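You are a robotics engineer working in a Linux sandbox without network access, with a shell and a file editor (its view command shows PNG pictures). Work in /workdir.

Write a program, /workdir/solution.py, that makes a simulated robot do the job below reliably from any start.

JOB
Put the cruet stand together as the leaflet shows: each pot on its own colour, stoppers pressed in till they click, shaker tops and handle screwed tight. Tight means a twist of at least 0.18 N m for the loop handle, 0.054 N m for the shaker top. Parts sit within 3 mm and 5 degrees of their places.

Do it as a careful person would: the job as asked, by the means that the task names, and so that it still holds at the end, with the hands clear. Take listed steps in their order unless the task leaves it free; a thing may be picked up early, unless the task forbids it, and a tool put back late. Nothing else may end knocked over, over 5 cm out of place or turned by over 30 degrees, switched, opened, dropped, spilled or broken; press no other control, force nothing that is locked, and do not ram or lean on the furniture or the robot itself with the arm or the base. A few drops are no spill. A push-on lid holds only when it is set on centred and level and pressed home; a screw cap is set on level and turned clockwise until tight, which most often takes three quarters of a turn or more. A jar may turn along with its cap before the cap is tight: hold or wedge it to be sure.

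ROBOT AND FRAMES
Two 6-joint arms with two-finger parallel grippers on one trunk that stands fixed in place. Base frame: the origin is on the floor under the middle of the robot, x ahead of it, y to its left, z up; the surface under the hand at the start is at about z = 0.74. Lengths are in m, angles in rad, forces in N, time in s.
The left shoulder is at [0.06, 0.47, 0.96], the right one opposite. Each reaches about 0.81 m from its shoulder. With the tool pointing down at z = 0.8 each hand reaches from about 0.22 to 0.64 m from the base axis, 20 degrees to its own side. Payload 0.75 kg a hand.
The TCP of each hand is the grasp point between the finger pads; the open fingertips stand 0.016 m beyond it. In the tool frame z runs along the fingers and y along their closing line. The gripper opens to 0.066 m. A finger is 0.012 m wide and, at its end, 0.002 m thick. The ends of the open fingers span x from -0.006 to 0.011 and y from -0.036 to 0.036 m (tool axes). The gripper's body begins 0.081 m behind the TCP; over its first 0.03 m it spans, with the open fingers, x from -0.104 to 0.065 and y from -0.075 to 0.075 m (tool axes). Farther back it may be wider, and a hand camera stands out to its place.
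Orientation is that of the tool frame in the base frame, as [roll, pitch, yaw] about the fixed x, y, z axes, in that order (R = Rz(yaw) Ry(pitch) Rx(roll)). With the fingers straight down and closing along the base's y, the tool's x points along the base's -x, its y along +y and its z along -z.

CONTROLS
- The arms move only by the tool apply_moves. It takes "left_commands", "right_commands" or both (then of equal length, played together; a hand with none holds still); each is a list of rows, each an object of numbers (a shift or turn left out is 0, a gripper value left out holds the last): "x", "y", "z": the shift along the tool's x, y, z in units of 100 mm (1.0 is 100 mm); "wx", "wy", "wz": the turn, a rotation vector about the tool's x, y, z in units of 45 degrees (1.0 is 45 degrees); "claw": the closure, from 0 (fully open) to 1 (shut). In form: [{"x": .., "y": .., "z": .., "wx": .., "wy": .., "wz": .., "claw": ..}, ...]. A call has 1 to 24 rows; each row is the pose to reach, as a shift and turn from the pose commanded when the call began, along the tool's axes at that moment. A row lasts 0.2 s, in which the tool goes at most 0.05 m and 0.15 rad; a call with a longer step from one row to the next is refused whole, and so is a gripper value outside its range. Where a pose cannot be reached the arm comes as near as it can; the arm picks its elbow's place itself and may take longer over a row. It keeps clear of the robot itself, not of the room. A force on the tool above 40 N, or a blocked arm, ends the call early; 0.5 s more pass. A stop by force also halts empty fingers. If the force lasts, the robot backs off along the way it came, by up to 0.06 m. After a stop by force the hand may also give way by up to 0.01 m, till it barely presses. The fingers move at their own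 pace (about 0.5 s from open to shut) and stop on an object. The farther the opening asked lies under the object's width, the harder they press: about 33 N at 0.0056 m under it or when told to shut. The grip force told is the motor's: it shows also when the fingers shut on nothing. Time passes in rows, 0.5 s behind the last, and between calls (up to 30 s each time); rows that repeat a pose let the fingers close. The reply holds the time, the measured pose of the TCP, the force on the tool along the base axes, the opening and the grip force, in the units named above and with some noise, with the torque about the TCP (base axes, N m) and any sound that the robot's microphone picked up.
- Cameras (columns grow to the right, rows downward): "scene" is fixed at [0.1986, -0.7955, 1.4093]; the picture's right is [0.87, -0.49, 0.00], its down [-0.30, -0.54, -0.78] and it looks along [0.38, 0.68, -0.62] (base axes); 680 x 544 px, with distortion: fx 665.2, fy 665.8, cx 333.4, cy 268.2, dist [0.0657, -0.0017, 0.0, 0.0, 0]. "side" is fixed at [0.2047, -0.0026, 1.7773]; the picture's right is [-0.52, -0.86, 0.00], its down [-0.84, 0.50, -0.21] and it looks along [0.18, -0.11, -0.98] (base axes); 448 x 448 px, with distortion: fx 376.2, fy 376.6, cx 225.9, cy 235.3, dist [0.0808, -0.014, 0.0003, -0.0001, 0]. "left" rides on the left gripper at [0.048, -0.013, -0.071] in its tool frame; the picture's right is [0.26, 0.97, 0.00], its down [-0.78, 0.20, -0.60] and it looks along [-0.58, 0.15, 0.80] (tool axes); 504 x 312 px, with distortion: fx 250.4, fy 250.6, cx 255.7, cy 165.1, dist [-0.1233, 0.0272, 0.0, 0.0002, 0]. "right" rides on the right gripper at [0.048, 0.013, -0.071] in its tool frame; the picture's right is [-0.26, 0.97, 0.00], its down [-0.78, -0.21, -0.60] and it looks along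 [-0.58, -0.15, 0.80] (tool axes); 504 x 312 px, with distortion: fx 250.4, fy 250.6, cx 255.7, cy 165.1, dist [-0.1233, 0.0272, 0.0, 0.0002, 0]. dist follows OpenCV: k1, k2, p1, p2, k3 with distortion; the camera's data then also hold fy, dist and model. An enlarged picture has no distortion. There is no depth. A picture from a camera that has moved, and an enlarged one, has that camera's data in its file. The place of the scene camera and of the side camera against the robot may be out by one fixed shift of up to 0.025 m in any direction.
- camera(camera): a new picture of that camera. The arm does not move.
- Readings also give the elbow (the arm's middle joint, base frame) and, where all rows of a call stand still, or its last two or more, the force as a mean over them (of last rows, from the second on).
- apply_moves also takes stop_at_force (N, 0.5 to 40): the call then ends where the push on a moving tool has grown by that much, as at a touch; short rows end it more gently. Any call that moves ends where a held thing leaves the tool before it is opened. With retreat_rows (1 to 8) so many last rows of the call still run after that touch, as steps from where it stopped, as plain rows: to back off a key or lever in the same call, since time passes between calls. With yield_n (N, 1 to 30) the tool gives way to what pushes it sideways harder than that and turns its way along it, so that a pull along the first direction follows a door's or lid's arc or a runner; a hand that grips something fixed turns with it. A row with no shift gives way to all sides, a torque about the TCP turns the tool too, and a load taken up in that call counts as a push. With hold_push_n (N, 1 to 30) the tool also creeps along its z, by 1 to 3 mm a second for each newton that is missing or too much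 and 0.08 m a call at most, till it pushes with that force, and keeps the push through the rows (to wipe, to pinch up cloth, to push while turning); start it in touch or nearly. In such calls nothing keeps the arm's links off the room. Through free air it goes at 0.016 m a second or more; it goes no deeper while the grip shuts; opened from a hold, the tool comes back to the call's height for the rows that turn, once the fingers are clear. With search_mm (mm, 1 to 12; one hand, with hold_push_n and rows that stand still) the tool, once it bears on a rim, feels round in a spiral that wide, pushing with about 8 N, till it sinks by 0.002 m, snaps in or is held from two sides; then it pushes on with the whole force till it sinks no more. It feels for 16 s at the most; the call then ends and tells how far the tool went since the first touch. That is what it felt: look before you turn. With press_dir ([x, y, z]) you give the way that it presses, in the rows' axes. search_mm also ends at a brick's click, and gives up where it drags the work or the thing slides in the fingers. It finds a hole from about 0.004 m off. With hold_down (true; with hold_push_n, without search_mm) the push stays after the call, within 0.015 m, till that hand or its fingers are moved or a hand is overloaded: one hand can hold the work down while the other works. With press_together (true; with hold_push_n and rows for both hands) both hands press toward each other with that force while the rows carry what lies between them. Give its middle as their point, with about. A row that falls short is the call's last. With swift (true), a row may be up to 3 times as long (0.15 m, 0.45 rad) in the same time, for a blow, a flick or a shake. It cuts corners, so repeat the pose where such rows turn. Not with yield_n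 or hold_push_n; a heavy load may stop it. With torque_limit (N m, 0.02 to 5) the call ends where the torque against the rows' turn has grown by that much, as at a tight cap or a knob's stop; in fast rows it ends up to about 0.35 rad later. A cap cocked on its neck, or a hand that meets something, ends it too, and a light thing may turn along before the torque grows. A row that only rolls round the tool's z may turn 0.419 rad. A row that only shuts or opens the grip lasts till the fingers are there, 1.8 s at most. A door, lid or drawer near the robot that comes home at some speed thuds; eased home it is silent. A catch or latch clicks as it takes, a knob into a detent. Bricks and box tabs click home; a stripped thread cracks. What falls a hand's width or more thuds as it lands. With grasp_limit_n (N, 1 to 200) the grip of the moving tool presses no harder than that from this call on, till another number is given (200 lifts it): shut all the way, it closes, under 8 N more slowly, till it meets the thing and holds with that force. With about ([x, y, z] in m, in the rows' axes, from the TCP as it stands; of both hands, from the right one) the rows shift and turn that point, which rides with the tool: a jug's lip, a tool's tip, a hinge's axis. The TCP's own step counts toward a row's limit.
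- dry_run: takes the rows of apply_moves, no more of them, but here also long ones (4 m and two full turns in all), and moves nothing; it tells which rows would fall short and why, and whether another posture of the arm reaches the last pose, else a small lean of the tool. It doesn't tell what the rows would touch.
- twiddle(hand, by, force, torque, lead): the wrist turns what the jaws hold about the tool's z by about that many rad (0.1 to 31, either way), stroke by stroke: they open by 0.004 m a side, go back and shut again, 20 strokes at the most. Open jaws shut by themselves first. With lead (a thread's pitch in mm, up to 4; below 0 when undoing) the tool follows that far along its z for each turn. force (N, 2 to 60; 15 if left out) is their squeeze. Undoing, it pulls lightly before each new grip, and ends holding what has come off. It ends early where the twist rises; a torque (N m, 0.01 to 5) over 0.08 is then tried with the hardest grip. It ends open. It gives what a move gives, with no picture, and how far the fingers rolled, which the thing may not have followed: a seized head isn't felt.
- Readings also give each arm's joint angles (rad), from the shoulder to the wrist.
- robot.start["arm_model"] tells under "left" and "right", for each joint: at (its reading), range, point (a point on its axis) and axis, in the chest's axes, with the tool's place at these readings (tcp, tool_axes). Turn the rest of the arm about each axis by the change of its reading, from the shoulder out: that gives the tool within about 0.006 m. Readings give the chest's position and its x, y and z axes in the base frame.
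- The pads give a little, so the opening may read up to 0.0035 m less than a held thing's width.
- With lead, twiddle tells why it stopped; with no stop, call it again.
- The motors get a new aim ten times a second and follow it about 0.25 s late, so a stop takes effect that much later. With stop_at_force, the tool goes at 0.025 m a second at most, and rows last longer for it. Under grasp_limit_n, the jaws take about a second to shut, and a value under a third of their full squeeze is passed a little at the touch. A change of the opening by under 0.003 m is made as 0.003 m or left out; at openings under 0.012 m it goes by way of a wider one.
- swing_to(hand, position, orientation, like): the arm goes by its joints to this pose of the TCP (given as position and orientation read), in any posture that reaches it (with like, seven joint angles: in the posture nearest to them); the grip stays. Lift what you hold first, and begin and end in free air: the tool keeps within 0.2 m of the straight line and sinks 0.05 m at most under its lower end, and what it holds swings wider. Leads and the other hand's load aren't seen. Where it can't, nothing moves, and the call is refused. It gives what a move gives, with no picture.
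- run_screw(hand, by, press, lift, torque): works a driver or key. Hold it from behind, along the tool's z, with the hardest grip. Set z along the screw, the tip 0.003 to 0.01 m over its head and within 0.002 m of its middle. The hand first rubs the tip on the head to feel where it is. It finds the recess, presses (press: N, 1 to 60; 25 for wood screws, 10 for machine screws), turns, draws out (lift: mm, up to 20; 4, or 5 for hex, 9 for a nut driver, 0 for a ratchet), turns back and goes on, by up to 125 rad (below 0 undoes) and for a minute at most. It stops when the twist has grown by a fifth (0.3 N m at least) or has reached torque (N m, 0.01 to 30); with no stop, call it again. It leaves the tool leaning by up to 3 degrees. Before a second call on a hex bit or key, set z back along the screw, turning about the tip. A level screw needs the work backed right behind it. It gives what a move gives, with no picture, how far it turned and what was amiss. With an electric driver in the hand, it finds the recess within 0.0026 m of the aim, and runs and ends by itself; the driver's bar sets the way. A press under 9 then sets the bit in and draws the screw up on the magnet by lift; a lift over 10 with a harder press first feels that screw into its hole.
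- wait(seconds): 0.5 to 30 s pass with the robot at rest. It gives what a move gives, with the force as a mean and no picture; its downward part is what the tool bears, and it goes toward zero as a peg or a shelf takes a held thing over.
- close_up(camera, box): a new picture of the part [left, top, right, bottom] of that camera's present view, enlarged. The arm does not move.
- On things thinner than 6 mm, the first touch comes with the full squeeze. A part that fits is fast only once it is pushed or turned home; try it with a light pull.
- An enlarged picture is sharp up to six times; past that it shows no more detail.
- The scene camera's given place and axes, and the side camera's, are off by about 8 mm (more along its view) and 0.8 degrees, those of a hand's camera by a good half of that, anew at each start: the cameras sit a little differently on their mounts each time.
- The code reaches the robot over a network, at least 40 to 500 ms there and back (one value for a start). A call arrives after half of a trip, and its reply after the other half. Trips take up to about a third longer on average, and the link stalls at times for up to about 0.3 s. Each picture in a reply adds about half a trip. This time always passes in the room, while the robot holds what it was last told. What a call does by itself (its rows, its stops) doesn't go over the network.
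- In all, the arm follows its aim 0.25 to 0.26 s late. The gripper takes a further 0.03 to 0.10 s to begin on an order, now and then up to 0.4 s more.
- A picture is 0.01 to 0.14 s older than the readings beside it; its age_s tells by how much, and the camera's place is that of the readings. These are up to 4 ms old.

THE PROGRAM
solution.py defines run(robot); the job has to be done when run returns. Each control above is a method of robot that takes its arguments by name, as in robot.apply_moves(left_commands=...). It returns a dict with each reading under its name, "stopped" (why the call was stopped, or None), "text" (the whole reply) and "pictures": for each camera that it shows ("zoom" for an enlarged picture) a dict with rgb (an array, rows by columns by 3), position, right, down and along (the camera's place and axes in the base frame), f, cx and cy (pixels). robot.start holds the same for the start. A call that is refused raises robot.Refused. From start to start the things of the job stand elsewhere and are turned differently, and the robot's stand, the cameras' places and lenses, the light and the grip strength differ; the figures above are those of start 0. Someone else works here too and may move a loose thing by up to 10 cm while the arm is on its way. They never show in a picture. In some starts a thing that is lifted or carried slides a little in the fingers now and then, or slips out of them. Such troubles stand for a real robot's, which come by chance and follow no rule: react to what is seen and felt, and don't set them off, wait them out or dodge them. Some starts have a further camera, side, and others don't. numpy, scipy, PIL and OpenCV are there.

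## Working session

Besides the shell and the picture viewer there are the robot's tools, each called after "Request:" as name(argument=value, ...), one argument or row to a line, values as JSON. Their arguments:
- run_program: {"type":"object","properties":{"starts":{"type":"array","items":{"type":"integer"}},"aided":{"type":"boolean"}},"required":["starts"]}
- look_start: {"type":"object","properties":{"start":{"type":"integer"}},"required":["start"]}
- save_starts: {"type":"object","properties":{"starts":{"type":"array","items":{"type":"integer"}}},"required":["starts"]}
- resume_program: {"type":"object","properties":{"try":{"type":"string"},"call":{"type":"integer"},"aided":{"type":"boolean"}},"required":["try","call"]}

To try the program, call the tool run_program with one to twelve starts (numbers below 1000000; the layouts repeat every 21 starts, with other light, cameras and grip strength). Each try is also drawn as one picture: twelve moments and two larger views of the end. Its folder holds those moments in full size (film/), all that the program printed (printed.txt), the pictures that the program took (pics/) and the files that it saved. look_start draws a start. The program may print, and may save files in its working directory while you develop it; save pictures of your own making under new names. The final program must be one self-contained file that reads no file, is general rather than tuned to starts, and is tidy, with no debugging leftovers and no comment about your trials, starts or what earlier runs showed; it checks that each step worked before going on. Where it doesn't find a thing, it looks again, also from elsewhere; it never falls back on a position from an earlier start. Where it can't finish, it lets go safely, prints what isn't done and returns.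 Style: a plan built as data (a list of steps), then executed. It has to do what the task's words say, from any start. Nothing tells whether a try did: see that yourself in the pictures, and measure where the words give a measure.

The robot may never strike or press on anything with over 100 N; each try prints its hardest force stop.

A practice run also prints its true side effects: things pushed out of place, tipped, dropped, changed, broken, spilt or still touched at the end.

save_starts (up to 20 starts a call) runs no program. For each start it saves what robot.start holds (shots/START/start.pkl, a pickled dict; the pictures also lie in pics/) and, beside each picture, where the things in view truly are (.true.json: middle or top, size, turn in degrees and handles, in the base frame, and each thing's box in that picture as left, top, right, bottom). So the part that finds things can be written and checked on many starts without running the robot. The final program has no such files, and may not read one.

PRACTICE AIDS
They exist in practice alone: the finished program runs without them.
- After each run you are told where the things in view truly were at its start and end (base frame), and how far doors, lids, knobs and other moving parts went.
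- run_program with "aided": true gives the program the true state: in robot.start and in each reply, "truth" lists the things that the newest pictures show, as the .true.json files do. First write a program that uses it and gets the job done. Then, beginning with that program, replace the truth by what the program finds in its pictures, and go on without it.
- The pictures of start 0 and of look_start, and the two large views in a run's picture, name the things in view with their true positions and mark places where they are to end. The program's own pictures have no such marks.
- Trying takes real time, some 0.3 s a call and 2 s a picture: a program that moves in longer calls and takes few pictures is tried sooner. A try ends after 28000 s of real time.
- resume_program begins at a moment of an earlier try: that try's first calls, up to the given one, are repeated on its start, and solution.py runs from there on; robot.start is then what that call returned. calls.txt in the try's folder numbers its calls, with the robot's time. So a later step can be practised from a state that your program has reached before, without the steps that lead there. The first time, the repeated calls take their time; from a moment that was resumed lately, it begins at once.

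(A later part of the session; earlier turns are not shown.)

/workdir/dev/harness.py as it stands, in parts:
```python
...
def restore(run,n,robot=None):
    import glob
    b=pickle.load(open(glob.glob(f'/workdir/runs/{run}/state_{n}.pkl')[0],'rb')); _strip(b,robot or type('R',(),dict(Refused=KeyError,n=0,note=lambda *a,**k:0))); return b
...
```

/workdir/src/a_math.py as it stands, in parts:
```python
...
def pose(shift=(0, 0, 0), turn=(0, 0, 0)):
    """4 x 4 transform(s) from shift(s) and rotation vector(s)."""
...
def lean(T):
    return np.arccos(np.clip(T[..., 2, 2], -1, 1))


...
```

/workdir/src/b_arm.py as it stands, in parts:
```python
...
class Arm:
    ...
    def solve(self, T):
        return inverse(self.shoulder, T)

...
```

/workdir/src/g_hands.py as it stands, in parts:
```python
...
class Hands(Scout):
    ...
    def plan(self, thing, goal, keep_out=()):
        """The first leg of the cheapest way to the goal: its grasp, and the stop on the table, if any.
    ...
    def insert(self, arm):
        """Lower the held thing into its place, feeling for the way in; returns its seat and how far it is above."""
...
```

```bash
cd /workdir && cat src/h_job.py
```

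```text
from g_hands import *

# ------------------------------------------------------------------- the job

POTS = ('oil cruet', 'vinegar cruet', 'sauce cruet', 'salt shaker', 'pepper shaker', 'crock')
# What each part sits on, what guides it in, the height of its foot there and the length of its way in, in mm.
SEATS = {'collar': ('base', 'base', 12, 62), 'gallery': ('base', 'base', 42, 32),
         **{name: ('base', 'gallery', 12, 37.5) for name in POTS},
         **{sort + ' stopper': (sort + ' cruet', sort + ' cruet', 98, 10) for sort in ('oil', 'vinegar', 'sauce')},
         'first top': ('salt shaker', 'salt shaker', 58, 3), 'second top': ('pepper shaker', 'pepper shaker', 58, 3),
         'liner': ('crock', 'crock', 10, 42), 'lid': ('liner', 'liner', 44.6, 6.4), 'handle': ('base', 'base', 68, 6)}
# The TCP's height over the part's foot when it is tight and when it is just set on, the shut and the open gap,
# how far the part sinks and in how many turns, the push on it, the twist that is asked for, and over how many
# steps of the wrist that twist has to show.
Thread = collections.namedtuple('Thread', 'heights width gap sink turns push twist steps')
THREADS = {'top': Thread((21 * MM, 17 * MM), 34.5 * MM, 44 * MM, 5.4 * MM, 1.5, 14, 0.054, 7),
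           'handle': Thread((147 * MM, 147 * MM), 7 * MM, OPEN, 6 * MM, 4, 6, 0.18, 1)}
WRIST_STEP = 15 * DEG
BASE_RADIUS = 0.0855
TRIES = 7

PLAN = [('find', 'base'), ('station', 'base'),
        ('fit', 'collar'),
        ('fit', 'gallery'), ('align', 'gallery'),
        ('fit', 'oil cruet'), ('fit', 'vinegar cruet'), ('fit', 'sauce cruet'),
        ('fit', 'oil stopper'), ('click', 'oil stopper'),
        ('fit', 'vinegar stopper'), ('click', 'vinegar stopper'),
        ('fit', 'sauce stopper'), ('click', 'sauce stopper'),
        ('fit', 'salt shaker'), ('fit', 'pepper shaker'),
        ('fit', 'first top'), ('screw', 'first top'), ('fit', 'second top'), ('screw', 'second top'),
        ('fit', 'crock'), ('fit', 'liner'), ('fit', 'lid'),
        ('fit', 'handle'), ('screw', 'handle')]


def lane_gap(start, ends, points):
    """How near the points come to the base's rim as it slides from start to each of the ends."""
    way, points = (ends - start)[:, None, :2], (points - start)[:, :2]
    share = np.clip((points * way).sum(-1) / ((way * way).sum(-1) + 1e-9), 0, 1)
    return np.linalg.norm(points - share[..., None] * way, axis=2).min(1) - BASE_RADIUS


class Job(Hands):
    """The steps of the plan. Each one does nothing where its work is done, and raises Trouble where it fails."""

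    def __init__(self, robot):
        super().__init__(robot)
        self.surveyed = False
        for name, (host, guide, height, entry) in SEATS.items():
            thing = self.things[name]
            well = around(WELLS.index(thing.colour)) if name in POTS else 0
            thing.host, thing.guide = self.things[host], self.things[guide]
            thing.socket, thing.entry = (well + height * EZ) * MM, entry * MM

    def find(self, base):
        if not self.surveyed:
            self.survey()
            self.surveyed = True

    def station(self, base):
        """Slide the base to where an upright hand reaches all that has to be screwed."""
        for _ in range(4):
            start = base.pose[:3, 3]
            if self.things['collar'].fitted or self.reach(start[None], [0])[0] > 0.2:
                return
            goal, blockers = self.berth()
            lane = [rod(1000 * point, 1000 * point + 200 * EZ, 1000 * BASE_RADIUS + 5)
                    for point in np.linspace(start, goal, 10)]
            for thing in blockers:
                self.fetch(thing, None, lane)
            self.drag(goal)
        raise Trouble('the base does not come within reach')

    def reach(self, places, turns):
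        """How easily an upright hand gets over the shakers and the handle, with the base at each of the places."""
        points = [self.things[name].socket + 0.11 * EZ for name in ('salt shaker', 'pepper shaker')] + [0.23 * EZ]
        points = carry(pose(places[:, None], (heading(self.base.pose[:3, 0]) + np.array(turns))[:, None] * EZ), np.array(points))
        eases = [ease(arm.solve(tool_pose(points, heading(points - arm.shoulder)))) for arm in self.arms]
        return np.max(eases, 0).min((1, 2))

    def berth(self):
        """The best place for the base, and the things that stand in the way there."""
        start, places = self.base.pose[:3, 3], self.table(0.08)
        farther = np.max([np.linalg.norm((places - arm.shoulder)[:, :2], axis=1) for arm in self.arms], 0)
        cost = (3 * np.linalg.norm(places - start, axis=1) + 12 * np.maximum(farther - 0.62, 0)
                + 400 * np.maximum(0.32 - self.reach(places, (-0.4, 0, 0.4)), 0))
        blocked = {}
        for thing in self.standing(self.base):
            gap = lane_gap(start, places, thing.skin)
            blocked[thing] = gap < min(0.012, lane_gap(start, start[None], thing.skin)[0] - MM)
            bother = {'rest': np.inf, 'gallery': 3, 'handle': 2}.get(thing.kind, 1.2) + 100 * thing.stuck
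            cost += np.where(blocked[thing], bother, 0.5 * np.exp(-np.abs(gap) / 0.015))
        if not np.isfinite(cost).any():
            raise Trouble('there is no room for the base')
        best = cost.argmin()
        log('berth', start, places[best], 'cost %.1f' % cost[best], [thing.name for thing in blocked if blocked[thing][best]])
        return places[best], [thing for thing in blocked if blocked[thing][best]]

    def drag(self, goal):
        """Pull the base along the table by its post; it is too heavy to be lifted."""
        base = self.base
        shifts = pose(np.linspace(0, 1, 5)[:, None] * (goal - base.pose[:3, 3]))
        cost = np.max([self.handling(base, shift @ base.pose, 0.012) for shift in shifts], 0)
        grasp = self.choose(base, cost + 3 * GRASPS['base'].awkward)
        log('drag cost %.1f' % cost.min())
        arm = grasp.arm
        if self.take(base, grasp):
            aim = end = pose((goal - base.pose[:3, 3]) * (1, 1, 0) + 3 * MM * EZ) @ arm.tool
            for attempt in range(5):
                stopped = arm.line(aim, step=0.006, pressed=attempt > 0, rest=3)
                short = (end - arm.tool)[:3, 3] * (1, 1, 0)
                log('  drag', (end - arm.tool)[:3, 3] * 1e3, arm.force, arm.gap * 1e3)
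                if stopped or np.linalg.norm(short) < 4 * MM:
                    break
                if np.linalg.norm(short + (aim - end)[:3, 3]) < 0.025:
                    aim = pose(short) @ aim
            self.free_base(arm)

    def free_base(self, arm):
        base, arm.load = self.base, None
        base.pose = level(arm.tool @ arm.hold, base.shape)
        arm.relax()
        arm.jaws(0.024)
        arm.line(self.backed_off(arm, arm.tool, base))
        self.find_base()

    def fit(self, thing):
        """Put a part into its place, and see that it sits there."""
        if thing.fitted:
            return
        self.make_room(thing)
        arm = self.fetch(thing, thing.seat)
        snaps = arm.snaps
        seat, left = self.insert(arm)
        fit = self.let_go(arm, seat)
        thing.fast = thing.kind == 'stopper' and arm.snaps > snaps
        T = fit.pose if seen(thing, fit.support) else seat
        if not (thing.fast or left < 3.5 * MM and seen(thing, fit.support) and self.sits(thing, T)):
            T, support = self.inspect(thing, (0, 6 * MM))
            if not seen(thing, support + 0.1):
                raise Lost(thing)
            if not self.sits(thing, T):
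                thing.pose = T
                raise Trouble('the %s does not sit in its place' % thing.name)
        thing.pose, thing.fitted = plumb(T, grip_point(thing), seat[2, 3]), True

    def sits(self, thing, T):
        off = (T - thing.seat)[:3, 3]
        log('sits', thing.name, off * 1e3, '%.1f' % (lean(T) / DEG))
        return np.linalg.norm(off[:2]) < 4.5 * MM and abs(off[2] - 0.7 * MM) < 3 * MM and lean(T) < 4.5 * DEG

    def align(self, gallery):
        """Turn the gallery on the post till its rings stand over their wells."""
        if any(self.things[name].fitted for name in POTS):
            return
        for _ in range(6):
            angle = gap_between(gallery.pose, gallery.seat)[5]
            log('align', angle / DEG)
            if abs(angle) < 1.5 * DEG:
                return
            start = self.handling(gallery, gallery.pose, 0.012) + 3 * GRASPS['gallery'].awkward
            for share in (1, 0.5, 0.25):
                turns = spin(EZ, np.linspace(0, share * angle, 5)[1:])
                cost = start + np.max([self.handling(gallery, gallery.pose @ turn, 0.006) for turn in turns], 0)
                if cost.min() < 8:
                    break
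            grasp = self.choose(gallery, cost)
            arm, goal = grasp.arm, gallery.pose @ turns[-1]
            if self.take(gallery, grasp):
                angle = gap_between(gallery.pose, goal)[5]
                turns = spin(EZ, np.linspace(0, angle, int(abs(angle) / 0.1) + 2)[1:])
                arm.follow(arm.solve(gallery.pose @ turns @ np.linalg.inv(gallery.pose) @ arm.tool), 0.01)
                fit = self.let_go(arm, gallery.pose @ spin(EZ, gap_between(gallery.pose, arm.tool @ arm.hold)[5]))
                if not seen(gallery, fit.support):
                    raise Lost(gallery)
                gallery.pose = plumb(fit.pose, grip_point(gallery), gallery.seat[2, 3])
        raise Trouble('the gallery does not line up with the wells')

    def click(self, stopper):
        """Press a stopper home with the shut fingertips, harder and harder till it is heard to snap in."""
        if stopper.fast:
            return
        if self.failures:
            stopper.pose = plumb(self.inspect(stopper)[0], grip_point(stopper), stopper.pose[2, 3])
        tilts = np.arange(-30, 31, 10)[:, None] * DEG
        crown = stopper.pose[:3, 3] + 2 * stopper.shape.middle
        tools = tool_pose(crown, AZIMUTHS, tilts) @ pose((-2 * MM, 0, -FINGERTIPS))
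        cost = np.array([burden(arm, tools, 0, self.space(stopper)) + (tilts / 0.2) ** 2 for arm in self.arms])
        if not np.isfinite(cost).any():
            raise Trouble('no hand gets over the %s' % stopper.name)
        side, way, azimuth = cheapest(cost)
        arm, goal = self.arms[side], tools[way, azimuth]
        self.attempt = goal
        self.make_way(arm)
        arm.jaws(0)
        self.go(arm, arm.solve(raised(goal, 0.025)))
        snaps = arm.snaps
        arm.line(raised(goal, 0.008))
        arm.settle(raised(goal, 0.005), FINGERTIPS * EZ, 1.2 * MM, 2)
        arm.line(raised(goal, -0.002), step=0.004)
        for newtons in range(8, 50, 5):
            stopped = arm.press(goal, newtons)
            log('  press', newtons, gap_between(goal, arm.tool) / np.repeat([MM, DEG], 3), arm.force)
            if arm.snaps > snaps or stopped or np.linalg.norm((goal - arm.tool)[:3, 3]) > 8 * MM:
                break
        arm.relax()
        arm.line(raised(goal, 0.03))
        stopper.fast = arm.snaps > snaps
        if not stopper.fast:
            raise Trouble('the %s has not clicked' % stopper.name)

    def sweep(self, thing, point):
        """The arm, and the longest run of its joint angles, in which the open hand can turn round the thing."""
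        tools, runs = tool_pose(point, np.arange(72) * 5 * DEG), []
        for arm in self.arms:
            qs = arm.solve(tools)
            free = np.isfinite(burden(arm, tools, THREADS[thing.kind].gap + 2 * MM, self.space(thing), 0.015))
            order = qs[:, 5].argsort()
            labels, count = ndimage.label((free & (np.abs(qs[:, 5]) < 2.6))[order])
            runs += [(arm, qs[order][labels == k + 1]) for k in range(count)]
        if not any(len(qs) > 6 for _, qs in runs):
            raise Trouble('no hand has room to turn the %s' % thing.name)
        return max(runs, key=lambda run: len(run[1]) + 10 * min(ease(run[1]).max(), 0.4))

    def screw(self, thing):
        """Turn a part clockwise, stroke by stroke, till the wrist feels the twist and the part is seen to be down."""
        if thing.fast:
            return
        thread = THREADS[thing.kind]
        bottom = thing.seat[2, 3] - thread.sink
        arm, qs = self.sweep(thing, np.append(thing.pose[:2, 3], bottom + thread.heights[0]))
        centre, (low, high) = arm.place(qs[0] * (1, 1, 1, 1, 1, 0)), qs[[0, -1], 5]
        log('sweep', arm.side, qs[0] / DEG, high / DEG)
        self.make_way(arm)
        arm.jaws(thread.gap)
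        self.go_over(arm, arm.place(qs[0]))
        fit = self.measure(arm, thing, (2, 2, 1.5), (1.5, 1.5, 6), 8 * MM)
        if seen(thing, fit.support - 0.08):
            thing.pose = plumb(fit.pose, grip_point(thing), thing.pose[2, 3])
            centre[:2, 3] = thing.pose[:2, 3]
        idle, twists = arm.idle_twist(), []
        for _ in range(int((thread.turns + 3) * 2 * np.pi / min(high - low, np.pi))):
            start, foot = low, thing.pose[2, 3]
            if thing.kind == 'handle':
                start += (heading(centre[:3, 1]) - heading(thing.pose[:3, 0]) - low) % np.pi
            height = foot + np.interp(foot - bottom, (0, thread.sink), thread.heights)
            goal = raised(centre, height - centre[2, 3]) @ spin(EZ, start)
            arm.roll(start - arm.q[5], 0.4)
            if not twists:
                arm.line(raised(goal, 0.018))
                arm.settle(raised(goal, 0.018), 0.01 * EZ, 1.5 * MM, 2)
            arm.line(goal, step=0.008)
            arm.settle(goal, 0.01 * EZ, 1.2 * MM)
            tight = self.stroke(arm, thing, high, idle, twists)
            foot -= (arm.q[5] - start) / (2 * np.pi) * thread.sink / thread.turns
            thing.pose = pose((*thing.pose[:2, 3], max(foot, bottom)), heading(arm.tool[:3, 1]) * EZ)
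            if tight:
                break
        arm.lift(0.03)
        thing.pose = plumb(thing.pose, np.zeros(3), bottom)
        T, support = self.inspect(thing, (0, thread.sink))
        if not seen(thing, support + 0.1):
            raise Lost(thing)
        thing.pose = plumb(T, grip_point(thing), np.clip(T[2, 3], bottom, bottom + thread.sink))
        thing.fast = tight and T[2, 3] - bottom < 0.6 * thread.sink
        if not thing.fast:
            raise Trouble('the %s is not screwed tight' % thing.name)

    def stroke(self, arm, thing, end, idle, twists):
        """Grip, bear down and turn the wrist to end; returns whether the part has become tight."""
        thread, goal, tight, push = THREADS[thing.kind], arm.tool, False, 0
        arm.jaws(0)
        gripped = abs(arm.gap - thread.width) < 3.5 * MM
        while gripped and arm.force[2] < thread.push - 2 and push < thread.push + 6:
            push += min(thread.push - arm.force[2], 8)
            arm.press(goal, push)
        first = len(twists); log('stroke gap %.1f push %.1f' % (arm.gap * 1e3, push), (arm.tool - goal)[:3, 3] * 1e3, arm.force)  # dev
        while gripped and not tight and arm.q[5] < end - 4 * DEG:
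            gripped = not arm.roll(min(end - arm.q[5], WRIST_STEP), 0.1)
            twists.append(arm.twist - idle)
            tight = len(twists) >= thread.steps and np.mean(twists[-thread.steps:]) > 1.6 * thread.twist
        log('   idle %.2f' % idle, np.array(twists[first:]), (arm.tool - goal)[:3, 3] * 1e3, arm.force, 'gap %.1f' % (arm.gap * 1e3))
        arm.relax()
        arm.jaws(thread.gap)
        if not gripped:
            arm.lift(0.03)
            raise Lost(thing)
        return tight

    def recover(self, trouble):
        """Get the hands free, and find again what has gone astray."""
        for arm in self.arms:
            arm.relax()
            if arm.load is self.base:
                self.free_base(arm)
            elif arm.load and arm.load.fitted:
                self.let_go(arm, arm.load.pose)
            elif arm.load:
                arm.jaws(0)
                self.put_away(arm)
            else:
                arm.jaws(arm.gap + 0.006)
        if isinstance(trouble, Lost):
            self.relocate(trouble.thing)

    def relocate(self, thing):
        """Find the stand anew if the thing is part of it; any other thing is marked as missing."""
        if thing is self.base or thing.fitted:
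            self.find_base()
        if thing.fitted:
            T, support = self.inspect(thing)
            if seen(thing, support):
                thing.pose = plumb(T, grip_point(thing), thing.pose[2, 3])
        elif thing is not self.base:
            self.clue, thing.pose = thing.middle, None

    def carry_out(self, plan):
        """Work through the steps, going back over the earlier ones after each trouble; returns what is left, and why."""
        reached, trouble = 0, None
        while self.failures < TRIES:
            try:
                if trouble:
                    self.recover(trouble)
                if self.surveyed and self.missing():
                    self.search([self.clue], fallen=True)
                for index, (action, name) in enumerate(plan):
                    if index > reached:
                        reached, self.failures, self.shunned = index, 0, []
                        log('==', action, name); self.checkpoint()  # dev
                    getattr(self, action)(self.things[name])
                return [], None
            except (Trouble, self.robot.Refused) as error:
                log('TROUBLE', repr(error))
                trouble, self.failures = error, self.failures + 1
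                self.shunned.append(self.attempt)
        return plan[reached:], trouble

    def checkpoint(self): pass  # dev

    def withdraw(self):
        """Put down what is held, and bring both hands clear."""
        for action in (self.recover, *[lambda _, arm=arm: self.park(arm) for arm in self.arms]):
            try:
                action(None)
            except (Trouble, self.robot.Refused) as error:
                print('While withdrawing:', error)


def run(robot):
    job = Job(robot)
    left, trouble = job.carry_out(PLAN)
    job.withdraw()
    if left:
        print('Stopped, because %s. Not done: %s.' % (trouble, ', '.join('%s %s' % step for step in left)))
    else:
        print('The cruet stand is put together.')
```

```bash
cd /workdir && cat dev/harness.py dev/build.py dev/sim.py dev/simall.sh; cat solution.py
```

```text
"""dev wrapper of the job: logging, recording, checkpoints"""
import sys,os; sys.path[:0]=['/workdir/src','/workdir/dev']
from h_job import *; from rec import Rec
import pickle,time,traceback
np.set_printoptions(precision=2,suppress=True,linewidth=260)
START=int(os.getcwd().split('start')[-1].split('_')[0]) if 'start' in os.getcwd() else -1
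REC=[]; _f=[]
def _log(*a):
    _f or _f.append(open('log.txt','a')); print('[%d %.0f]'%(REC[0].n,REC[0].clock),*a,file=_f[0],flush=True)
def _strip(b,r):
    b.robot=r
    for a in b.arms: a.robot=r
    for t in b.things.values(): t.shape=SHAPES[t.kind] if r else None
def checkpoint(b):
    r=b.robot; _strip(b,None)
    try: pickle.dump(b,open(f'state_{r.n}.pkl','wb'))
    finally: _strip(b,r)
def restore(run,n,robot=None):
    import glob
    b=pickle.load(open(glob.glob(f'/workdir/runs/{run}/state_{n}.pkl')[0],'rb')); _strip(b,robot or type('R',(),dict(Refused=KeyError,n=0,note=lambda *a,**k:0))); return b
Job.checkpoint=checkpoint
def main(robot,resume=None,plan=PLAN,before=None):
    r=Rec(robot); REC[:]=[r]; LOG[:]=[_log]; t0=time.time()
    if resume: r.n=resume[1]; log('RESUME',r.n); job=restore(f'{resume[0]}_start{START}',resume[1],r)
    else: job=Job(r)
    try:
        before and before(job)
        left,trouble=job.carry_out(plan); job.withdraw()
        print('LEFT %s because %s'%(left[0],trouble) if left else 'DONE','calls',r.n,'clock %.0f real %.0f cpu %.0f rss %d'%(r.clock,time.time()-t0,time.process_time(),__import__('resource').getrusage(0).ru_maxrss/1024))
    except Exception:
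        log(traceback.format_exc()); print(traceback.format_exc()[-500:])
    for l in open('log.txt'):
        if 'TROUBLE' in l: print(l.strip()[:130])
def views_of(run,a,b):
    """job as at the last state before call a, and the views of calls a..b"""
    import glob,rec
    n=max(k for k in (int(f.split('_')[-1][:-4]) for f in glob.glob(f'/workdir/runs/{run}/state_*.pkl')) if k<=a)
    j=restore(run,n); out=[]; txt=open(f'/workdir/runs/{run}/log.txt').read(); i=int(txt.split('RESUME ')[1].split()[0]) if 'RESUME' in txt else 0
    j.__dict__.setdefault('shunned',[])
    for arm in j.arms: arm.__dict__.setdefault('biases',[])
    for name,k,r in rec.read(run):
        if name in('note','start') or 'refused' in r: continue
        i+=1
        if i>b: break
        if 'left_position' in r:
            for arm in j.arms: arm.read(r)
        if i>=a and name in('camera','close_up'):
            j.robot.n=i; out.append(View(list(rec.unpack(r)['pictures'].values())[0],j.arms[k['camera']=='right']))
    return j,out
"""build.py [dev] : write solution.py"""
import sys,glob,re
if sys.argv[1:]==['dev']:
    open('/workdir/solution.py','w').write("import sys; sys.path[:0]=['/workdir/dev']\nimport harness\ndef run(robot): harness.main(robot)\n"); sys.exit()
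out=[]
for f in sorted(glob.glob('/workdir/src/*.py')):
    s=open(f).read()
    s=re.sub(r'LOG = \[\]\n\n\ndef log\(\*a\):\n.*\n','',s)
    keep=[l for l in s.split('\n') if not re.match(r'from [a-z]_\w+ import \*',l) and not l.strip().startswith('log(') and not l.rstrip().endswith('# dev')]
    out.append('\n'.join(keep).strip('\n'))
s='\n\n\n'.join(out)+'\n'
s=re.sub(r'\n{4,}','\n\n\n',s); s=re.sub(r'\n{3,}(?= +(def|@))','\n\n',s)
open(sys.argv[1] if sys.argv[1:] else '/workdir/solution.py','w').write(s); print(len(s.split('\n')),'lines')
"""kinematic dry run of the whole plan on the detected layouts"""
import sys; sys.path[:0]=['/workdir/src','/workdir/dev']
from h_job import *; import pickle,rec,dv,time,types
np.set_printoptions(precision=2,suppress=True,linewidth=220)
def follow(self,path,*a,**k):
    path=np.reshape(path,(-1,6)); self.reading=self.sent=path[-1]-self.offset
    m=np.minimum(path-JOINT_LOW,JOINT_HIGH-path).min()
    if m<-.12 or path[:,2].min()<.3: log('   !! limit',path[np.minimum(path-JOINT_LOW,JOINT_HIGH-path).min(1).argmin()]/DEG); J[0].warn.append('limit')
Arm.follow=follow
def jaws(self,gap,**k):
    self.gap=min(gap,OPEN)
    if gap==0 and J[0].target: self.gap=J[0].target
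Arm.jaws=jaws; Arm.relax=lambda s:None
def press(s,goal,n): s.force=np.array([0,0,n]); s.snaps+=n>15
Arm.press=press
def roll(s,a,p): s.reading=s.sent=s.reading+a*np.eye(6)[5]; J[0].rolled+=max(a,0); s.twist=.5 if J[0].rolled>J[0].need else 0
Arm.roll=roll
J=[None]
class Sim(Job):
    def survey(s):
        for n,(T,_) in s.P.items(): s.things[n].pose=T
        for a in s.arms: a.reading=a.sent=station(a,*PARKED)
        s.fence(); s.warn=[]; s.takes=0; s.target=0; s.rolled=0; s.need=1e9; s.info=[]
    def measure(s,arm,thing,*a): return types.SimpleNamespace(pose=thing.pose,support=1,share=1)
    def review(s,*a): pass
    def in_hand(s,arm): arm.load.pose=arm.tool@arm.hold
    def inspect(s,thing,*a): s.vantage(carry(thing.pose,thing.shape.core),1,[]); return thing.pose,1
    def find_base(s): s.vantage(s.base.skin,1,[]); s.base.pose=s.base.pose@spin(EZ,s.dice.uniform(-.6,.6))
    def take(s,thing,g): s.target=g.width; s.takes+=1; r=super().take(thing,g); s.target=0; return r
    def set_down(s,arm,stop): s.info.append(arm.load.name.replace(' ','_')); super().set_down(arm,stop)
    def drag(s,g): s.info.append('DRAG%.0f'%(100*np.linalg.norm(g-s.base.pose[:3,3]))); super().drag(g)
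    def screw(s,t): s.target=THREADS[t.kind].width; s.rolled=0; s.need=(1.5 if t.kind=='top' else 4)*2*np.pi; super().screw(t); s.target=0
    def sweep(s,*a): r=super().sweep(*a); s.info.append('%.0f'%(np.ptp(r[1][:,5])/DEG)); return r
    def recover(s,t):
        if t: s.warn.append(str(t))
        super().recover(t)
def sim(n,seed=0):
    f=open(f'/workdir/tmp/sim_{n}.txt','w'); LOG[:]=[lambda *a:print(*a,file=f,flush=True)]
    R=type('R',(),dict(start=rec.unpack(rec.read(dv.RUNS[n])[0][2]),Refused=KeyError)); b=J[0]=Sim(R); b.P=pickle.load(open(f'/workdir/tmp/det_{n}.pkl','rb')); b.dice=np.random.default_rng(seed)
    t0=time.time(); left,why=b.carry_out(PLAN); b.withdraw()
    print(n,'%.0fs'%(time.time()-t0),'takes',b.takes,b.base.pose[:2,3],*b.info,b.warn or '',('FAIL',left[0]) if left else '',flush=True); return b
if __name__=='__main__':
    for n in sys.argv[1:]: sim(int(n))
export OMP_NUM_THREADS=1; (python3 dev/sim.py 21 22 23 24 25 26 27 28 29 30 31 > tmp/o1.txt 2>&1 & python3 dev/sim.py 32 33 34 35 36 37 38 39 40 41 > tmp/o2.txt 2>&1; wait); cat tmp/o1.txt tmp/o2.txt | cut -c1-330
import sys; sys.path[:0]=['/workdir/dev']
import harness
def run(robot): harness.main(robot)
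```

```bash
cd /workdir && cat dev/fits.py dev/mt.py dev/rec.py tmp/q.py tmp/txt.py; ls dev runs tmp | head -200; free -m; nproc
```

```text
"""fits.py run sel... : montage of logged fits; sel = name part, or call range a:b"""
from dv import *; from f_bench import KIT
KINDS={n:k for n,k,c in KIT}
def fits(run):
    L=rec.read(run); out=[]; pics={}; n=0
    for l in L:
        if l[0]=='note':
            if l[1]['tag']=='fit': out.append(l[1])
        elif l[0]!='start' and 'refused' not in l[2]:
            n+=1
            if l[2].get('pictures') and l[0] in('close_up','camera'): pics[n]=l[2]
    n0=0
    if out and out[0]['pic'] not in pics:
        import glob; n0=int(open(glob.glob(f'/workdir/runs/{run}/log.txt')[0]).read().split('RESUME ')[1].split()[0])
    return [(f,pics[f['pic']-n0]) for f in out]
def view_of(n,pic):
    p=list(rec.unpack(pic)['pictures'].values())[0]; a=Arm.__new__(Arm); a.robot=a.load=None; a.biases=[]; a.side=n['side']; a.errors=n['errors']; a.reading=n['q']; a.gap=n['gap']; a.told_mount=n['told']
    return View(p,a,n['q'])
def select(F,sel):
    idx=[]
    for s in sel:
        if s[0].isdigit():
            a,b=(s.split(':')*2)[:2]; idx+=[i for i,(n,p) in enumerate(F) if int(a)<=n['pic']<=int(b)]
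        else: idx+=[i for i,(n,p) in enumerate(F) if s in n['name']]
    return idx
if __name__=='__main__':
    ims=[];lab=[]; F=None
    for arg in sys.argv[1:]:
        if re:=__import__('re').match(r'\d{3}_',arg): run=arg; F=fits(run); continue
        for i in select(F,[arg]):
            n,pic=F[i]; v=view_of(n,pic); sh=SHAPES[KINDS[n['name']]]; sh=sh.polished() if n.get('shiny') else sh
            ims.append(draw(v,[(sh,n['pose'])],1,[(SHAPES[k],T) for k,T in n['others']])); lab.append('%s %d %s'%(run[9:],n['pic'],n['name']))
    ims=ims[:16]; mont(ims,2 if len(ims)<5 else 3 if len(ims)<10 else 4,'tmp/m.png',lab,scale=1 if len(ims)<10 else .78)
"""offline cases for Hands.match: cases(run) -> dicts with view, thing kind, prior, others"""
from fits import *; import re,pickle,glob,types
from g_hands import *
def nums(s): return np.array([float(x) for x in re.findall(r'-?\d+\.\d*(?:e-?\d+)?',s)])
def cases(run):
    lines=open(f'/workdir/runs/{run}/log.txt').read().split('\n'); out=[]; width=None
    for n,pic in fits(run):
        if 'prior' in n: out.append(dict(n,picture=pic,run=run)); continue
        mine=[l for l in lines if l.startswith('[%d '%n['pic'])]; l=[x for x in mine if ' measure ' in x or ' in_hand ' in x]
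        if not l: continue
        l=l[0]; sh=SHAPES[KINDS[n['name']]]; F=n['pose']; body=l.split('] ',1)[1]
        if ' measure ' in l:
            v=nums(body); d,r=v[2:5]*MM,v[5:8]*DEG
            P=F@pose(sh.middle)@np.linalg.inv(pose(turn=r)); P[:3,3]-=d; P=P@pose(-sh.middle); how='measure'
        else:
            v=nums(body.split('|')[int(any('SLID' in x for x in mine))]); P=F@np.linalg.inv(pose(turn=v[5:8]*DEG)); P[:3,3]-=v[2:5]*MM; how='in_hand'
        out.append(dict(n,prior=P,how=how,picture=pic,run=run,sup=v[0],share=v[1]))
    return out
def bench(c):
    v=view_of(c,c['picture']); b=Hands.__new__(Hands); thing=Thing(c['name'],KINDS[c['name']],'metal'); thing.pose=c['prior']; arm=v.arm
    b.others=lambda *a:[(SHAPES[k],T) for k,T in c['others']]; b.photo=lambda *a:v; b.note=lambda *a,**k:0
    if c['how']=='in_hand':
        arm.load=thing; arm.hold=np.linalg.inv(v.tool)@c['prior']; arm.grasp=Grasp(arm,None,grip_point(thing),0)
        if c['run'][:3]=='024': v.gap+=1.5*MM; v.refresh()
    return b,v,arm,thing
def show(items,out='tmp/m.png'):
    ims=[draw(v,[(sh,T)],1,[(SHAPES[k],X) for k,X in c['others']]) for c,v,sh,T,_ in items][:16]
    mont(ims,2 if len(ims)<5 else 3 if len(ims)<10 else 4,out,['%s %d %s %s'%(c['run'][9:],c['pic'],c['name'],t) for c,_,_,_,t in items][:16],scale=1 if len(ims)<10 else .78)
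if __name__=='__main__':
    C=[c for r in sys.argv[1:] for c in cases(r)]; pickle.dump(C,open('tmp/cases.pkl','wb')); print(len(C),sum(c['how']=='in_hand' for c in C))
"""recording proxy + log reader"""
import pickle, time, numpy as np, cv2
def _pack(r):
    r=dict(r)
    if r.get('pictures'):
        r['pictures']={k:dict(p,rgb=cv2.imencode('.png',p['rgb'],[cv2.IMWRITE_PNG_COMPRESSION,1])[1].tobytes()) for k,p in r['pictures'].items()}
    return r
def unpack(r):
    r=dict(r)
    if r.get('pictures'):
        r['pictures']={k:dict(p,rgb=cv2.imdecode(np.frombuffer(p['rgb'],np.uint8),1)) for k,p in r['pictures'].items()}
    return r
class Rec:
    def __init__(s,robot):
        s._r=robot; s.start=robot.start; s.Refused=robot.Refused; s._f=open('rec.pkl','wb'); s.n=0; s.truth=robot.start.get('truth'); s.clock=0
        pickle.dump(('start',{},_pack(robot.start)),s._f)
    def note(s,tag,**k): pickle.dump(('note',dict(k,tag=tag),{}),s._f); s._f.flush()
    def __getattr__(s,name):
        def f(**k):
            try: r=getattr(s._r,name)(**k)
            except s.Refused as e:
                pickle.dump((name,k,{'refused':str(e)}),s._f); s._f.flush(); raise
            s.n+=1; s.clock=r.get('clock',s.clock); s.truth=r.get('truth',s.truth)
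            pickle.dump((name,k,_pack(r)),s._f); s._f.flush(); return r
        return f
def read(run):
    import glob
    f=open(glob.glob(f'/workdir/runs/{run}/rec.pkl')[0],'rb'); out=[]
    while True:
        try: out.append(pickle.load(f))
        except Exception: return out
import sys; sys.path[:0]=['/workdir/dev']
from dv import *
L=[l for l in rec.read(sys.argv[1]) if l[0]!='note' and 'refused' not in l[2]]
for i in range(int(sys.argv[2]),int(sys.argv[3])):
    name,k,r=L[i]
    if name!='apply_moves': continue
    h='left' if 'left_commands' in k else 'right'
    print(i,h,np.array(r[h+'_position'])*1e3,r[h+'_force'],r[h+'_torque'],np.array(r[h+'_joint angles']),r[h+'_elbow'],[x for x in r['text'].split('\n') if not x.startswith(('left','right','chest','clock','stopped'))])
import sys; sys.path[:0]=['/workdir/src','/workdir/dev']
import rec
i=0
for name,k,r in rec.read(sys.argv[1]):
    if name in('note','start') or 'refused' in r: continue
    i+=1
    if int(sys.argv[2])<=i<=int(sys.argv[3]):
        rows=k.get('left_commands') or k.get('right_commands') or []
        print(i,name,len(rows),'|',' '.join(l for l in r['text'].split('\n') if not l.startswith(('left_','right_','chest','clock')))[:400])
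dev:
DIM.json
G.json
__pycache__
arm.py
at0.py
at1.py
base.py
build.py
c_shape_dims.py
cal1.py
cal2.py
cal3.py
calls.py
col.py
cov.py
det0.py
det1.py
det2.py
det3.py
detall.sh
dim.py
dim2.py
dim3.py
dim4.py
dv.py
ed.py
eng.py
fing.py
fing2.py
fitgeo.py
fits.py
geo.py
handcal.py
harness.py
hc2.py
kin.py
lay.py
lay2.py
mont.py
mt.py
mv.py
play.py
rec.py
show.py
sim.py
simall.sh
simplot.py
st.py
st2.py
stiff.py
stiff2.py
still.py
sv.py
t0.py
t1.py
t2.py
t3.py
t4.py
t5.py
t6.py
t7.py
t8.py
t9.py
v1.py
v2.py
v3.py
veil.py
view.py
xp.py
zb.py

runs:
003_start0
004_start2
004_start23
004_start5
005_start2
005_start20
005_start3
005_start7
006_start18
006_start2
006_start5
007_start1
007_start11
008_start0
009_start21
009_start22
009_start23
009_start24
009_start25
009_start26
009_start27
009_start28
009_start29
009_start30
009_start31
010_start32
010_start33
010_start34
010_start35
010_start36
010_start37
010_start38
010_start39
010_start40
010_start41
011_start42
011_start45
011_start54
012_start60
012_start63
013_start60
013_start63
014_start60
014_start63
015_start63
016_start60
016_start63
016_start81
016_start84
017_start63
018_start60
019_start60
020_start60
021_start60
022_start60
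023_start60
024_start21
024_start22
024_start26
024_start28
025_start27
026_start43
026_start47
026_start48
026_start49
026_start62
026_start66

tmp:
C_a.pkl
C_b.pkl
a.txt
b.txt
bird_21.png
bird_22.png
bird_23.png
bird_24.png
bird_25.png
bird_26.png
bird_27.png
bird_28.png
bird_29.png
bird_30.png
bird_31.png
bird_32.png
bird_33.png
bird_34.png
bird_35.png
bird_36.png
bird_37.png
bird_38.png
bird_39.png
bird_40.png
bird_41.png
cal3_a.pkl
cal3_b.pkl
cams.pkl
cases.pkl
det_21.pkl
det_21.txt
det_22.pkl
det_22.txt
det_23.pkl
det_23.txt
det_24.pkl
det_24.txt
det_25.pkl
det_25.txt
det_26.pkl
det_26.txt
det_27.pkl
det_27.txt
det_28.pkl
det_28.txt
det_29.pkl
det_29.txt
det_30.pkl
det_30.txt
det_31.pkl
det_31.txt
det_32.pkl
det_32.txt
det_33.pkl
det_33.txt
det_34.pkl
det_34.txt
det_35.pkl
               total        used        free      shared  buff/cache   available
Mem:            3987         349        3676          13         170        3638
Swap:              0           0           0
2
```

```bash
cd /workdir && python3 - <<'E'
import sys; sys.path.insert(0,'/workdir/dev'); from ed import *
sub('dev/harness.py',"note=lambda *a,**k:0))); return b","note=lambda *a,**k:0)))\n    for a in b.arms: a.biases=[x for x in getattr(a,'biases',[]) if np.ndim(x)]\n    return b")
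E
OMP_NUM_THREADS=1 python3 -c "
import sys; sys.path[:0]=['src','dev']
import harness; print('ok')"; time bash dev/simall.sh
```

```text
ok
21 23s takes 18 [ 0.45 -0.15] second_top DRAG19 80 80 290  
22 34s takes 21 [ 0.41 -0.06] first_top second_top crock DRAG15 oil_stopper 110 110 290  
23 37s takes 20 [ 0.39 -0.09] crock DRAG11 sauce_stopper 110 110 295  
24 37s takes 21 [0.48 0.13] DRAG6 oil_stopper vinegar_stopper first_top 110 110 290  
25 29s takes 19 [ 0.44 -0.1 ] vinegar_stopper second_top DRAG13 110 110 290  
26 26s takes 18 [ 0.43 -0.09] liner DRAG14 110 110 290  
27 30s takes 18 [0.44 0.1 ] vinegar_stopper DRAG10 110 110 295  
28 27s takes 18 [ 0.44 -0.1 ] collar DRAG13 110 110 290  
29 28s takes 19 [ 0.45 -0.1 ] collar salt_shaker DRAG17 110 110 295  
30 43s takes 24 [ 0.41 -0.06] oil_cruet sauce_cruet oil_stopper first_top crock lid DRAG28 110 second_top 110 290  
31 29s takes 18 [ 0.41 -0.08] liner DRAG7 105 105 295  
32 25s takes 18 [0.51 0.24] DRAG6 sauce_cruet 105 105 295  
33 30s takes 19 [ 0.42 -0.09] pepper_shaker DRAG9 110 110 handle 295  
34 31s takes 18 [0.39 0.04] salt_shaker DRAG11 110 110 295  
35 31s takes 20 [ 0.45 -0.12] sauce_stopper first_top DRAG12 110 110 295  
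36 25s takes 17 [ 0.42 -0.08] DRAG6 105 105 295  
37 35s takes 21 [0.48 0.18] collar oil_stopper first_top DRAG14 55 55 liner 290  
38 33s takes 19 [ 0.43 -0.1 ] sauce_stopper liner DRAG17 105 105 290  
39 23s takes 17 [ 0.44 -0.1 ] DRAG5 105 105 290  
40 41s takes 21 [0.37 0.06] collar vinegar_stopper handle DRAG18 oil_stopper 110 80 295  
41 27s takes 18 [ 0.43 -0.09] lid DRAG13 110 110 290  
real	5m45.062s
user	10m15.899s
sys	0m20.346s
```

```bash
cd /workdir && ls runs/026_start48/*.pkl; grep -n "TROUBLE\|plan\|==" runs/026_start48/log.txt | head -20; cat > tmp/t6.py <<'E'
import sys; sys.path[:0]=['/workdir/src','/workdir/dev']
from harness import *
import glob
LOG[:]=[print]
n=sorted(int(f.split('_')[-1][:-4]) for f in glob.glob('runs/026_start48/state_*.pkl'))[-1]
j=restore('026_start48',n)
t=j.things['collar']; print(t.pose[:3,3],[np.linalg.norm((t.middle-a.shoulder)[:2]) for a in j.arms])
g,stop=j.plan(t,t.seat); print(g.arm.side,180-lean(g.tool)/DEG,g.point,stop, g.arm.solve(t.pose@g.tool)/DEG)
E
OMP_NUM_THREADS=1 python3 tmp/t6.py
```

```text
runs/026_start48/rec.pkl
runs/026_start48/state_121.pkl
runs/026_start48/state_173.pkl
27:[121 231] == station base
29:[121 231] plan vinegar stopper direct inf pick 0.2 put 0.0
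45:[173 314] == fit collar
46:[173 314] plan collar direct inf pick inf put 0.2
47:[173 314] TROUBLE Trouble('no hand can take the collar and move it as it has to be moved')
48:[177 319] plan collar direct inf pick inf put 0.2
49:[177 319] TROUBLE Trouble('no hand can take the collar and move it as it has to be moved')
50:[181 324] plan collar direct inf pick inf put 0.2
51:[181 324] TROUBLE Trouble('no hand can take the collar and move it as it has to be moved')
52:[185 328] plan collar direct inf pick inf put 0.2
53:[185 328] TROUBLE Trouble('no hand can take the collar and move it as it has to be moved')
54:[189 332] plan collar direct inf pick inf put 0.2
55:[189 332] TROUBLE Trouble('no hand can take the collar and move it as it has to be moved')
56:[193 336] plan collar direct inf pick inf put 0.2
57:[193 336] TROUBLE Trouble('no hand can take the collar and move it as it has to be moved')
58:[197 340] plan collar direct inf pick inf put 0.2
59:[197 340] TROUBLE Trouble('no hand can take the collar and move it as it has to be moved')
[0.66 0.05 0.74] [np.float64(0.7445408095822827), np.float64(0.7931475612339544)]
plan collar direct inf pick 2.6 put 0.2
  staged 13.6 [0.35 0.03 0.74]
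left 50.0 [0.   0.   0.03] [[ 1.   -0.    0.    0.35]
 [ 0.    1.    0.    0.03]
 [-0.    0.    1.    0.74]
 [ 0.    0.    0.    1.  ]] [-36.15  68.47  43.11  14.79  19.11 -17.87]
```

```bash
cd /workdir && grep -n -B3 -A6 "inspect" runs/026_start47/log.txt | cut -c1-200 | head -80; grep -n "TROUBLE" runs/026_start66/log.txt | head; head -20 runs/026_start66/log.txt | cut -c1-260
```

```text
144-[417 637] measure oil cruet sup 0.78 share 0.77  [ 1.37 -1.58  1.77] [-0.51 -0.29 -0.55]
145-[429 662] base 0.25 0.16 0.07 0.06 0.05 0.05 0.05 0.05
146-[429 662] find_base 0.5753954978743661 [ 0.39 -0.04  0.74] 19.42322789520109
147:[437 686] inspect gallery 0.60  [ 0.01 -0.47 -0.07] [-0.75  0.04 -2.66]
148-[437 686] align 5.548213108949949
149-[441 693]     far 0.65 after 0.65
150-[441 693] measure gallery sup 0.65 share 0.74  [-0.88 -1.09  0.53] [-0.07 -0.09 -0.  ]
151-[443 695] review liner 0.70/1.0
152-[447 700] take gallery right miss [-0.69 -0.31 -0.47] gap 21.3 of 37 at [ 2.35 -0.74  8.97] tilt 10 q [53. 40. 78. -2. 51. 11.] [-3.7 -5.1  1.1]
153-[454 706]     far 0.63 after 0.63
--
323-[863 1206]   down [-0.6   3.17  1.91] [-0.6 -0.2  6.5]
324-[869 1211]     far 0.38 after 0.38
325-[869 1211] measure first top sup 0.38 share 1.00  [0.5  1.06 2.07] [ 2.03  0.78 -0.06]
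326:[877 1241] inspect first top 0.37  [2.21 1.54 0.26] [-0.28  0.39 -2.94]
327-[877 1241] sits first top [2.21 1.54 0.26] 0.5
328-[877 1241] == screw first top
329-[877 1241] sweep right [ 58.26  48.1   59.5    0.    72.4  -11.74] 88.25708667973686
330-[891 1263] stroke gap 36.0 push 8.0 [-1.9   0.26 -1.78] [-1.1  2.  12.9]
331-[898 1271]    idle 0.03 [-0.   -0.01  0.05 -0.01 -0.01  0.04  0.01] [-3.13 -1.79 -7.35] [-1.   1.3  8.5] gap 34.7
332-[905 1279] stroke gap 34.7 push 14.1 [-4.8   1.29 -1.74] [-4.1 -1.7 16.2]
--
339-[956 1341]    idle 0.03 [-0.01  0.01  0.01 -0.03 -0.    0.01  0.06] [-2.31 -1.59 -2.47] [-2.1 -1.2 16.6] gap 34.3
340-[962 1348] stroke gap 34.3 push 8.0 [-3.66  0.51 -0.57] [-2.2  0.  12.8]
341-[967 1354]    idle 0.03 [0.01 0.04 0.1  0.18 0.22] [-5.14  0.18 -1.57] [-0.9 -0.1 11.9] gap 34.3
342:[976 1368] inspect first top 0.16  [-0.62  0.43 -0.22] [0.48 0.04 0.46]
343-[976 1368] TROUBLE Lost('the first top is not where it was expected')
344-[991 1394] base 0.11 0.07 0.06 0.05 0.05 0.05 0.04 0.03
345-[991 1394] find_base 0.5351296262918757 [ 0.39 -0.04  0.74] 18.221687087575273
346:[999 1418] inspect first top 0.17  [-0.62 -1.68 -0.14] [0.06 0.36 0.23]
347-[999 1418] sweep right [ 58.04  48.4   58.93   0.    72.67 -11.96] 93.04244299286916
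348-[1017 1445] stroke gap 34.7 push 11.5 [-2.27  0.16  0.92] [-0.2  4.5 13.4]
349-[1024 1454]    idle 0.04 [0.01 0.12 0.12 0.06 0.32 0.1  0.3 ] [-0.44 -2.76 -2.21] [-2.2 -1.9 10.2] gap 35.0
350:[1036 1480] inspect first top 0.17  [-0.43 -1.39 -0.22] [-0.35 -0.12 -0.11]
351-[1036 1480] TROUBLE Lost('the first top is not where it was expected')
352-[1051 1505] base 0.1 0.07 0.05 0.05 0.05 0.05 0.05 0.04
353-[1051 1505] find_base 0.545605196838187 [ 0.39 -0.04  0.74] 18.248685673619605
354:[1058 1522] inspect first top 0.22  [-1.42 -0.62 -0.6 ] [-0.27  1.7  -1.87]
355-[1058 1522] sweep right [ 58.06  48.39  58.95   0.    72.66 -11.94] 93.06140373406156
356-[1075 1548] stroke gap 35.7 push 11.8 [-3.03  1.8  -1.2 ] [-0.6  3.4 15.3]
357-[1082 1557]    idle 0.04 [0.01 0.17 0.11 0.13 0.02 0.22 0.37] [-3.4  -3.25 -7.53] [-1.7 -0.2 11.6] gap 35.0
358:[1092 1576] inspect first top 0.21  [-2.26  0.43  5.9 ] [-0.36 -0.64 -3.16]
359-[1092 1576] TROUBLE Lost('the first top is not where it was expected')
360-[1108 1606] base 0.1 0.07 0.07 0.07 0.06 0.05 0.05 0.05
361-[1108 1606] find_base 0.5535920595571844 [ 0.39 -0.04  0.74] 17.45383122042938
362:[1116 1630] inspect first top 0.15  [-1.54 -0.68  0.53] [0.36 0.28 0.89]
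363-[1116 1630] sweep right [ 57.97  48.55  58.64   0.    72.81 -12.03] 92.96944577360952
364-[1132 1655] stroke gap 34.7 push 12.9 [-5.59  0.81 -2.05] [-4.5  1.  15.4]
365-[1139 1663]    idle 0.03 [0.17 0.22 0.22 0.15 0.28 0.22 0.27] [-4.44 -1.47 -3.15] [-4.3 -1.5 18.6] gap 34.7
366:[1148 1676] inspect first top 0.24  [-0.76 -2.56  0.53] [-0.8  -0.05  0.31]
367-[1148 1676] TROUBLE Lost('the first top is not where it was expected')
368-[1163 1699] base 0.11 0.08 0.06 0.05 0.05 0.05 0.04 0.04
369-[1163 1699] find_base 0.5163428733228081 [ 0.39 -0.04  0.74] 17.167474115705392
370:[1170 1716] inspect first top 0.15  [-0.42 -1.1   0.27] [-0.31  0.05  0.11]
371-[1170 1716] sweep right [ 57.98  48.65  58.44   0.    72.91 -12.02] 92.98358764415833
372-[1186 1735] stroke gap 34.7 push 8.0 [-3.76  1.77 -0.39] [-1.9  3.9 12.3]
373-[1193 1744]    idle 0.06 [0.14 0.09 0.18 0.11 0.1  0.18 0.19] [-2.74 -3.06 -0.89] [-4.  -2.9 12.1] gap 34.3
374:[1202 1756] inspect first top 0.22  [-0.91 -0.22  4.35] [0.46 0.37 0.67]
375-[1202 1756] TROUBLE Lost('the first top is not where it was expected')
376-[1218 1786] base 0.1 0.07 0.05 0.05 0.04 0.04 0.04 0.04
377-[1218 1786] find_base 0.5109155424807864 [ 0.39 -0.04  0.74] 18.944132438601827
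378:[1226 1807] inspect first top 0.26  [-1.   -0.86  0.06] [-0.29  0.04  1.95]
379-[1226 1807] sweep right [ 58.11  48.49  58.76   0.    72.75 -11.89] 88.10770542768653
380-[1243 1833] stroke gap 34.7 push 8.0 [-4.3   1.86 -1.28] [-0.9  4.6 13.6]
381-[1250 1842]    idle 0.06 [0.09 0.1  0.12 0.2  0.12 0.27 0.17] [-4.51 -0.9  -2.26] [-1.1  2.6 11.6] gap 34.3
382:[1259 1854] inspect first top 0.22  [-0.86 -0.85  5.4 ] [ 1.23 -0.14 -1.35]
383-[1259 1854] TROUBLE Lost('the first top is not where it was expected')
384-[1274 1877] base 0.09 0.06 0.05 0.04 0.04 0.04 0.04 0.04
385-[1274 1877] find_base 0.49419647580800136 [ 0.39 -0.04  0.74] 20.02308714218492
386:[1281 1894] inspect first top 0.29 P [-3.29  1.03  0.14] [-1.02  1.48  0.15]
387-[1281 1894] sweep right [ 58.08  47.77  60.14   0.    72.09 -11.92] 88.0804371165148
388-[1298 1914] stroke gap 34.7 push 14.5 [-4.19  0.57  0.77] [-5.5 -0.3 15.3]
389-[1305 1922]    idle 0.06 [0.17 0.2  0.11 0.11 0.13 0.15 0.13] [-4.49 -0.28 -1.85] [-3.9 -1.  13.1] gap 34.3
390:[1316 1943] inspect first top 0.44  [-2.56  0.65  0.18] [ 1.67 -1.52  9.57]
391-[1316 1943] == fit second top
392-[1316 1943] plan second top direct 0.3 pick 0.1 put 0.2
393-[1322 1958]     far 0.69 after 0.69
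394-[1322 1958] measure second top sup 0.69 share 1.00  [0.13 0.18 1.16] [-0.07  0.14 -0.23]
395-[1324 1959] review base 0.59/0.2
396-[1329 1965] take second top right miss [-0.56  0.2   0.08] gap 35.0 of 52 at [1.07 0.21 8.24] tilt 0 q [ 51.  33. 105.   0.  42.  -8.] [-1.3 -1.   2.4]
4:[98 145] TROUBLE Trouble('there is no free way for the right arm')
33:[209 342] TROUBLE Lost('the sauce stopper is not where it was expected')
65:[309 502] TROUBLE Trouble('the first top cannot be set down the way it is held')
66:[311 504] TROUBLE Trouble('there is no place to put the first top down')
67:[313 505] TROUBLE Trouble('there is no place to put the first top down')
68:[315 507] TROUBLE Trouble('there is no place to put the first top down')
69:[317 509] TROUBLE Trouble('there is no place to put the first top down')
70:[319 511] TROUBLE Trouble('there is no place to put the first top down')
[58 64] base 0.38 0.34 0.27 0.11 0.1 0.1 0.1 0.09
[62 73] base 0.31 0.05 0.05 0.04 0.04 0.04 0.04 0.03
[86 125] base 0.45 0.07 0.07 0.07 0.07 0.06 0.06 0.05
[98 145] TROUBLE Trouble('there is no free way for the right arm')
[160 214] base 0.38 0.33 0.26 0.11 0.11 0.1 0.1 0.09
[163 222] base 0.24 0.06 0.05 0.05 0.04 0.04 0.04 0.03
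[187 272] base 0.39 0.07 0.07 0.07 0.07 0.07 0.06 0.06
[205 305] calibrate [0.82 0.8  0.78 0.78 0.81 0.78 0.7  0.79 0.67 0.76 0.72 0.68] [2.8  7.12 4.01 1.25 3.39 7.45 2.58 0.83 1.96 1.21 1.72 2.87] [0.49 0.07 0.74] [ 0.75 -0.13 -0.54 -2.59 -0.2   1.73 -4.5   2.12 -1.79  1.58 -1.32  8.34 -0.09 -0.07 -0.04] [-0.29 
[205 305]   found rest 0.77 [349.08 219.58 759.75] 0
[205 305]   found gallery 0.62 [578.64 267.38 751.06] 1
[205 305]   found sauce cruet 0.55 [ 405.92 -258.84  794.42] 1
[205 305]   found vinegar cruet 0.48 [ 629.41 -181.91  794.5 ] 0
[205 305]   found oil cruet 0.47 [ 286.26 -238.8   793.67] 0
[205 305]   found crock 0.74 [ 284.47 -170.08  765.57] 0
[205 305]   found lid 0.72 [ 365.2  -142.11  754.3 ] 1
[205 305]   found salt shaker 0.64 [299.29 -93.46 770.82] 0
[205 305]   found liner 0.62 [274.5  117.62 765.61] 0
[205 305]   found first top 0.59 [286.81  49.48 749.71] 0
[205 305]   found handle 0.51 [394.08 348.08 748.61] 94
[205 305]   found second top 0.51 [ 441.64 -171.92  750.88] 0
```

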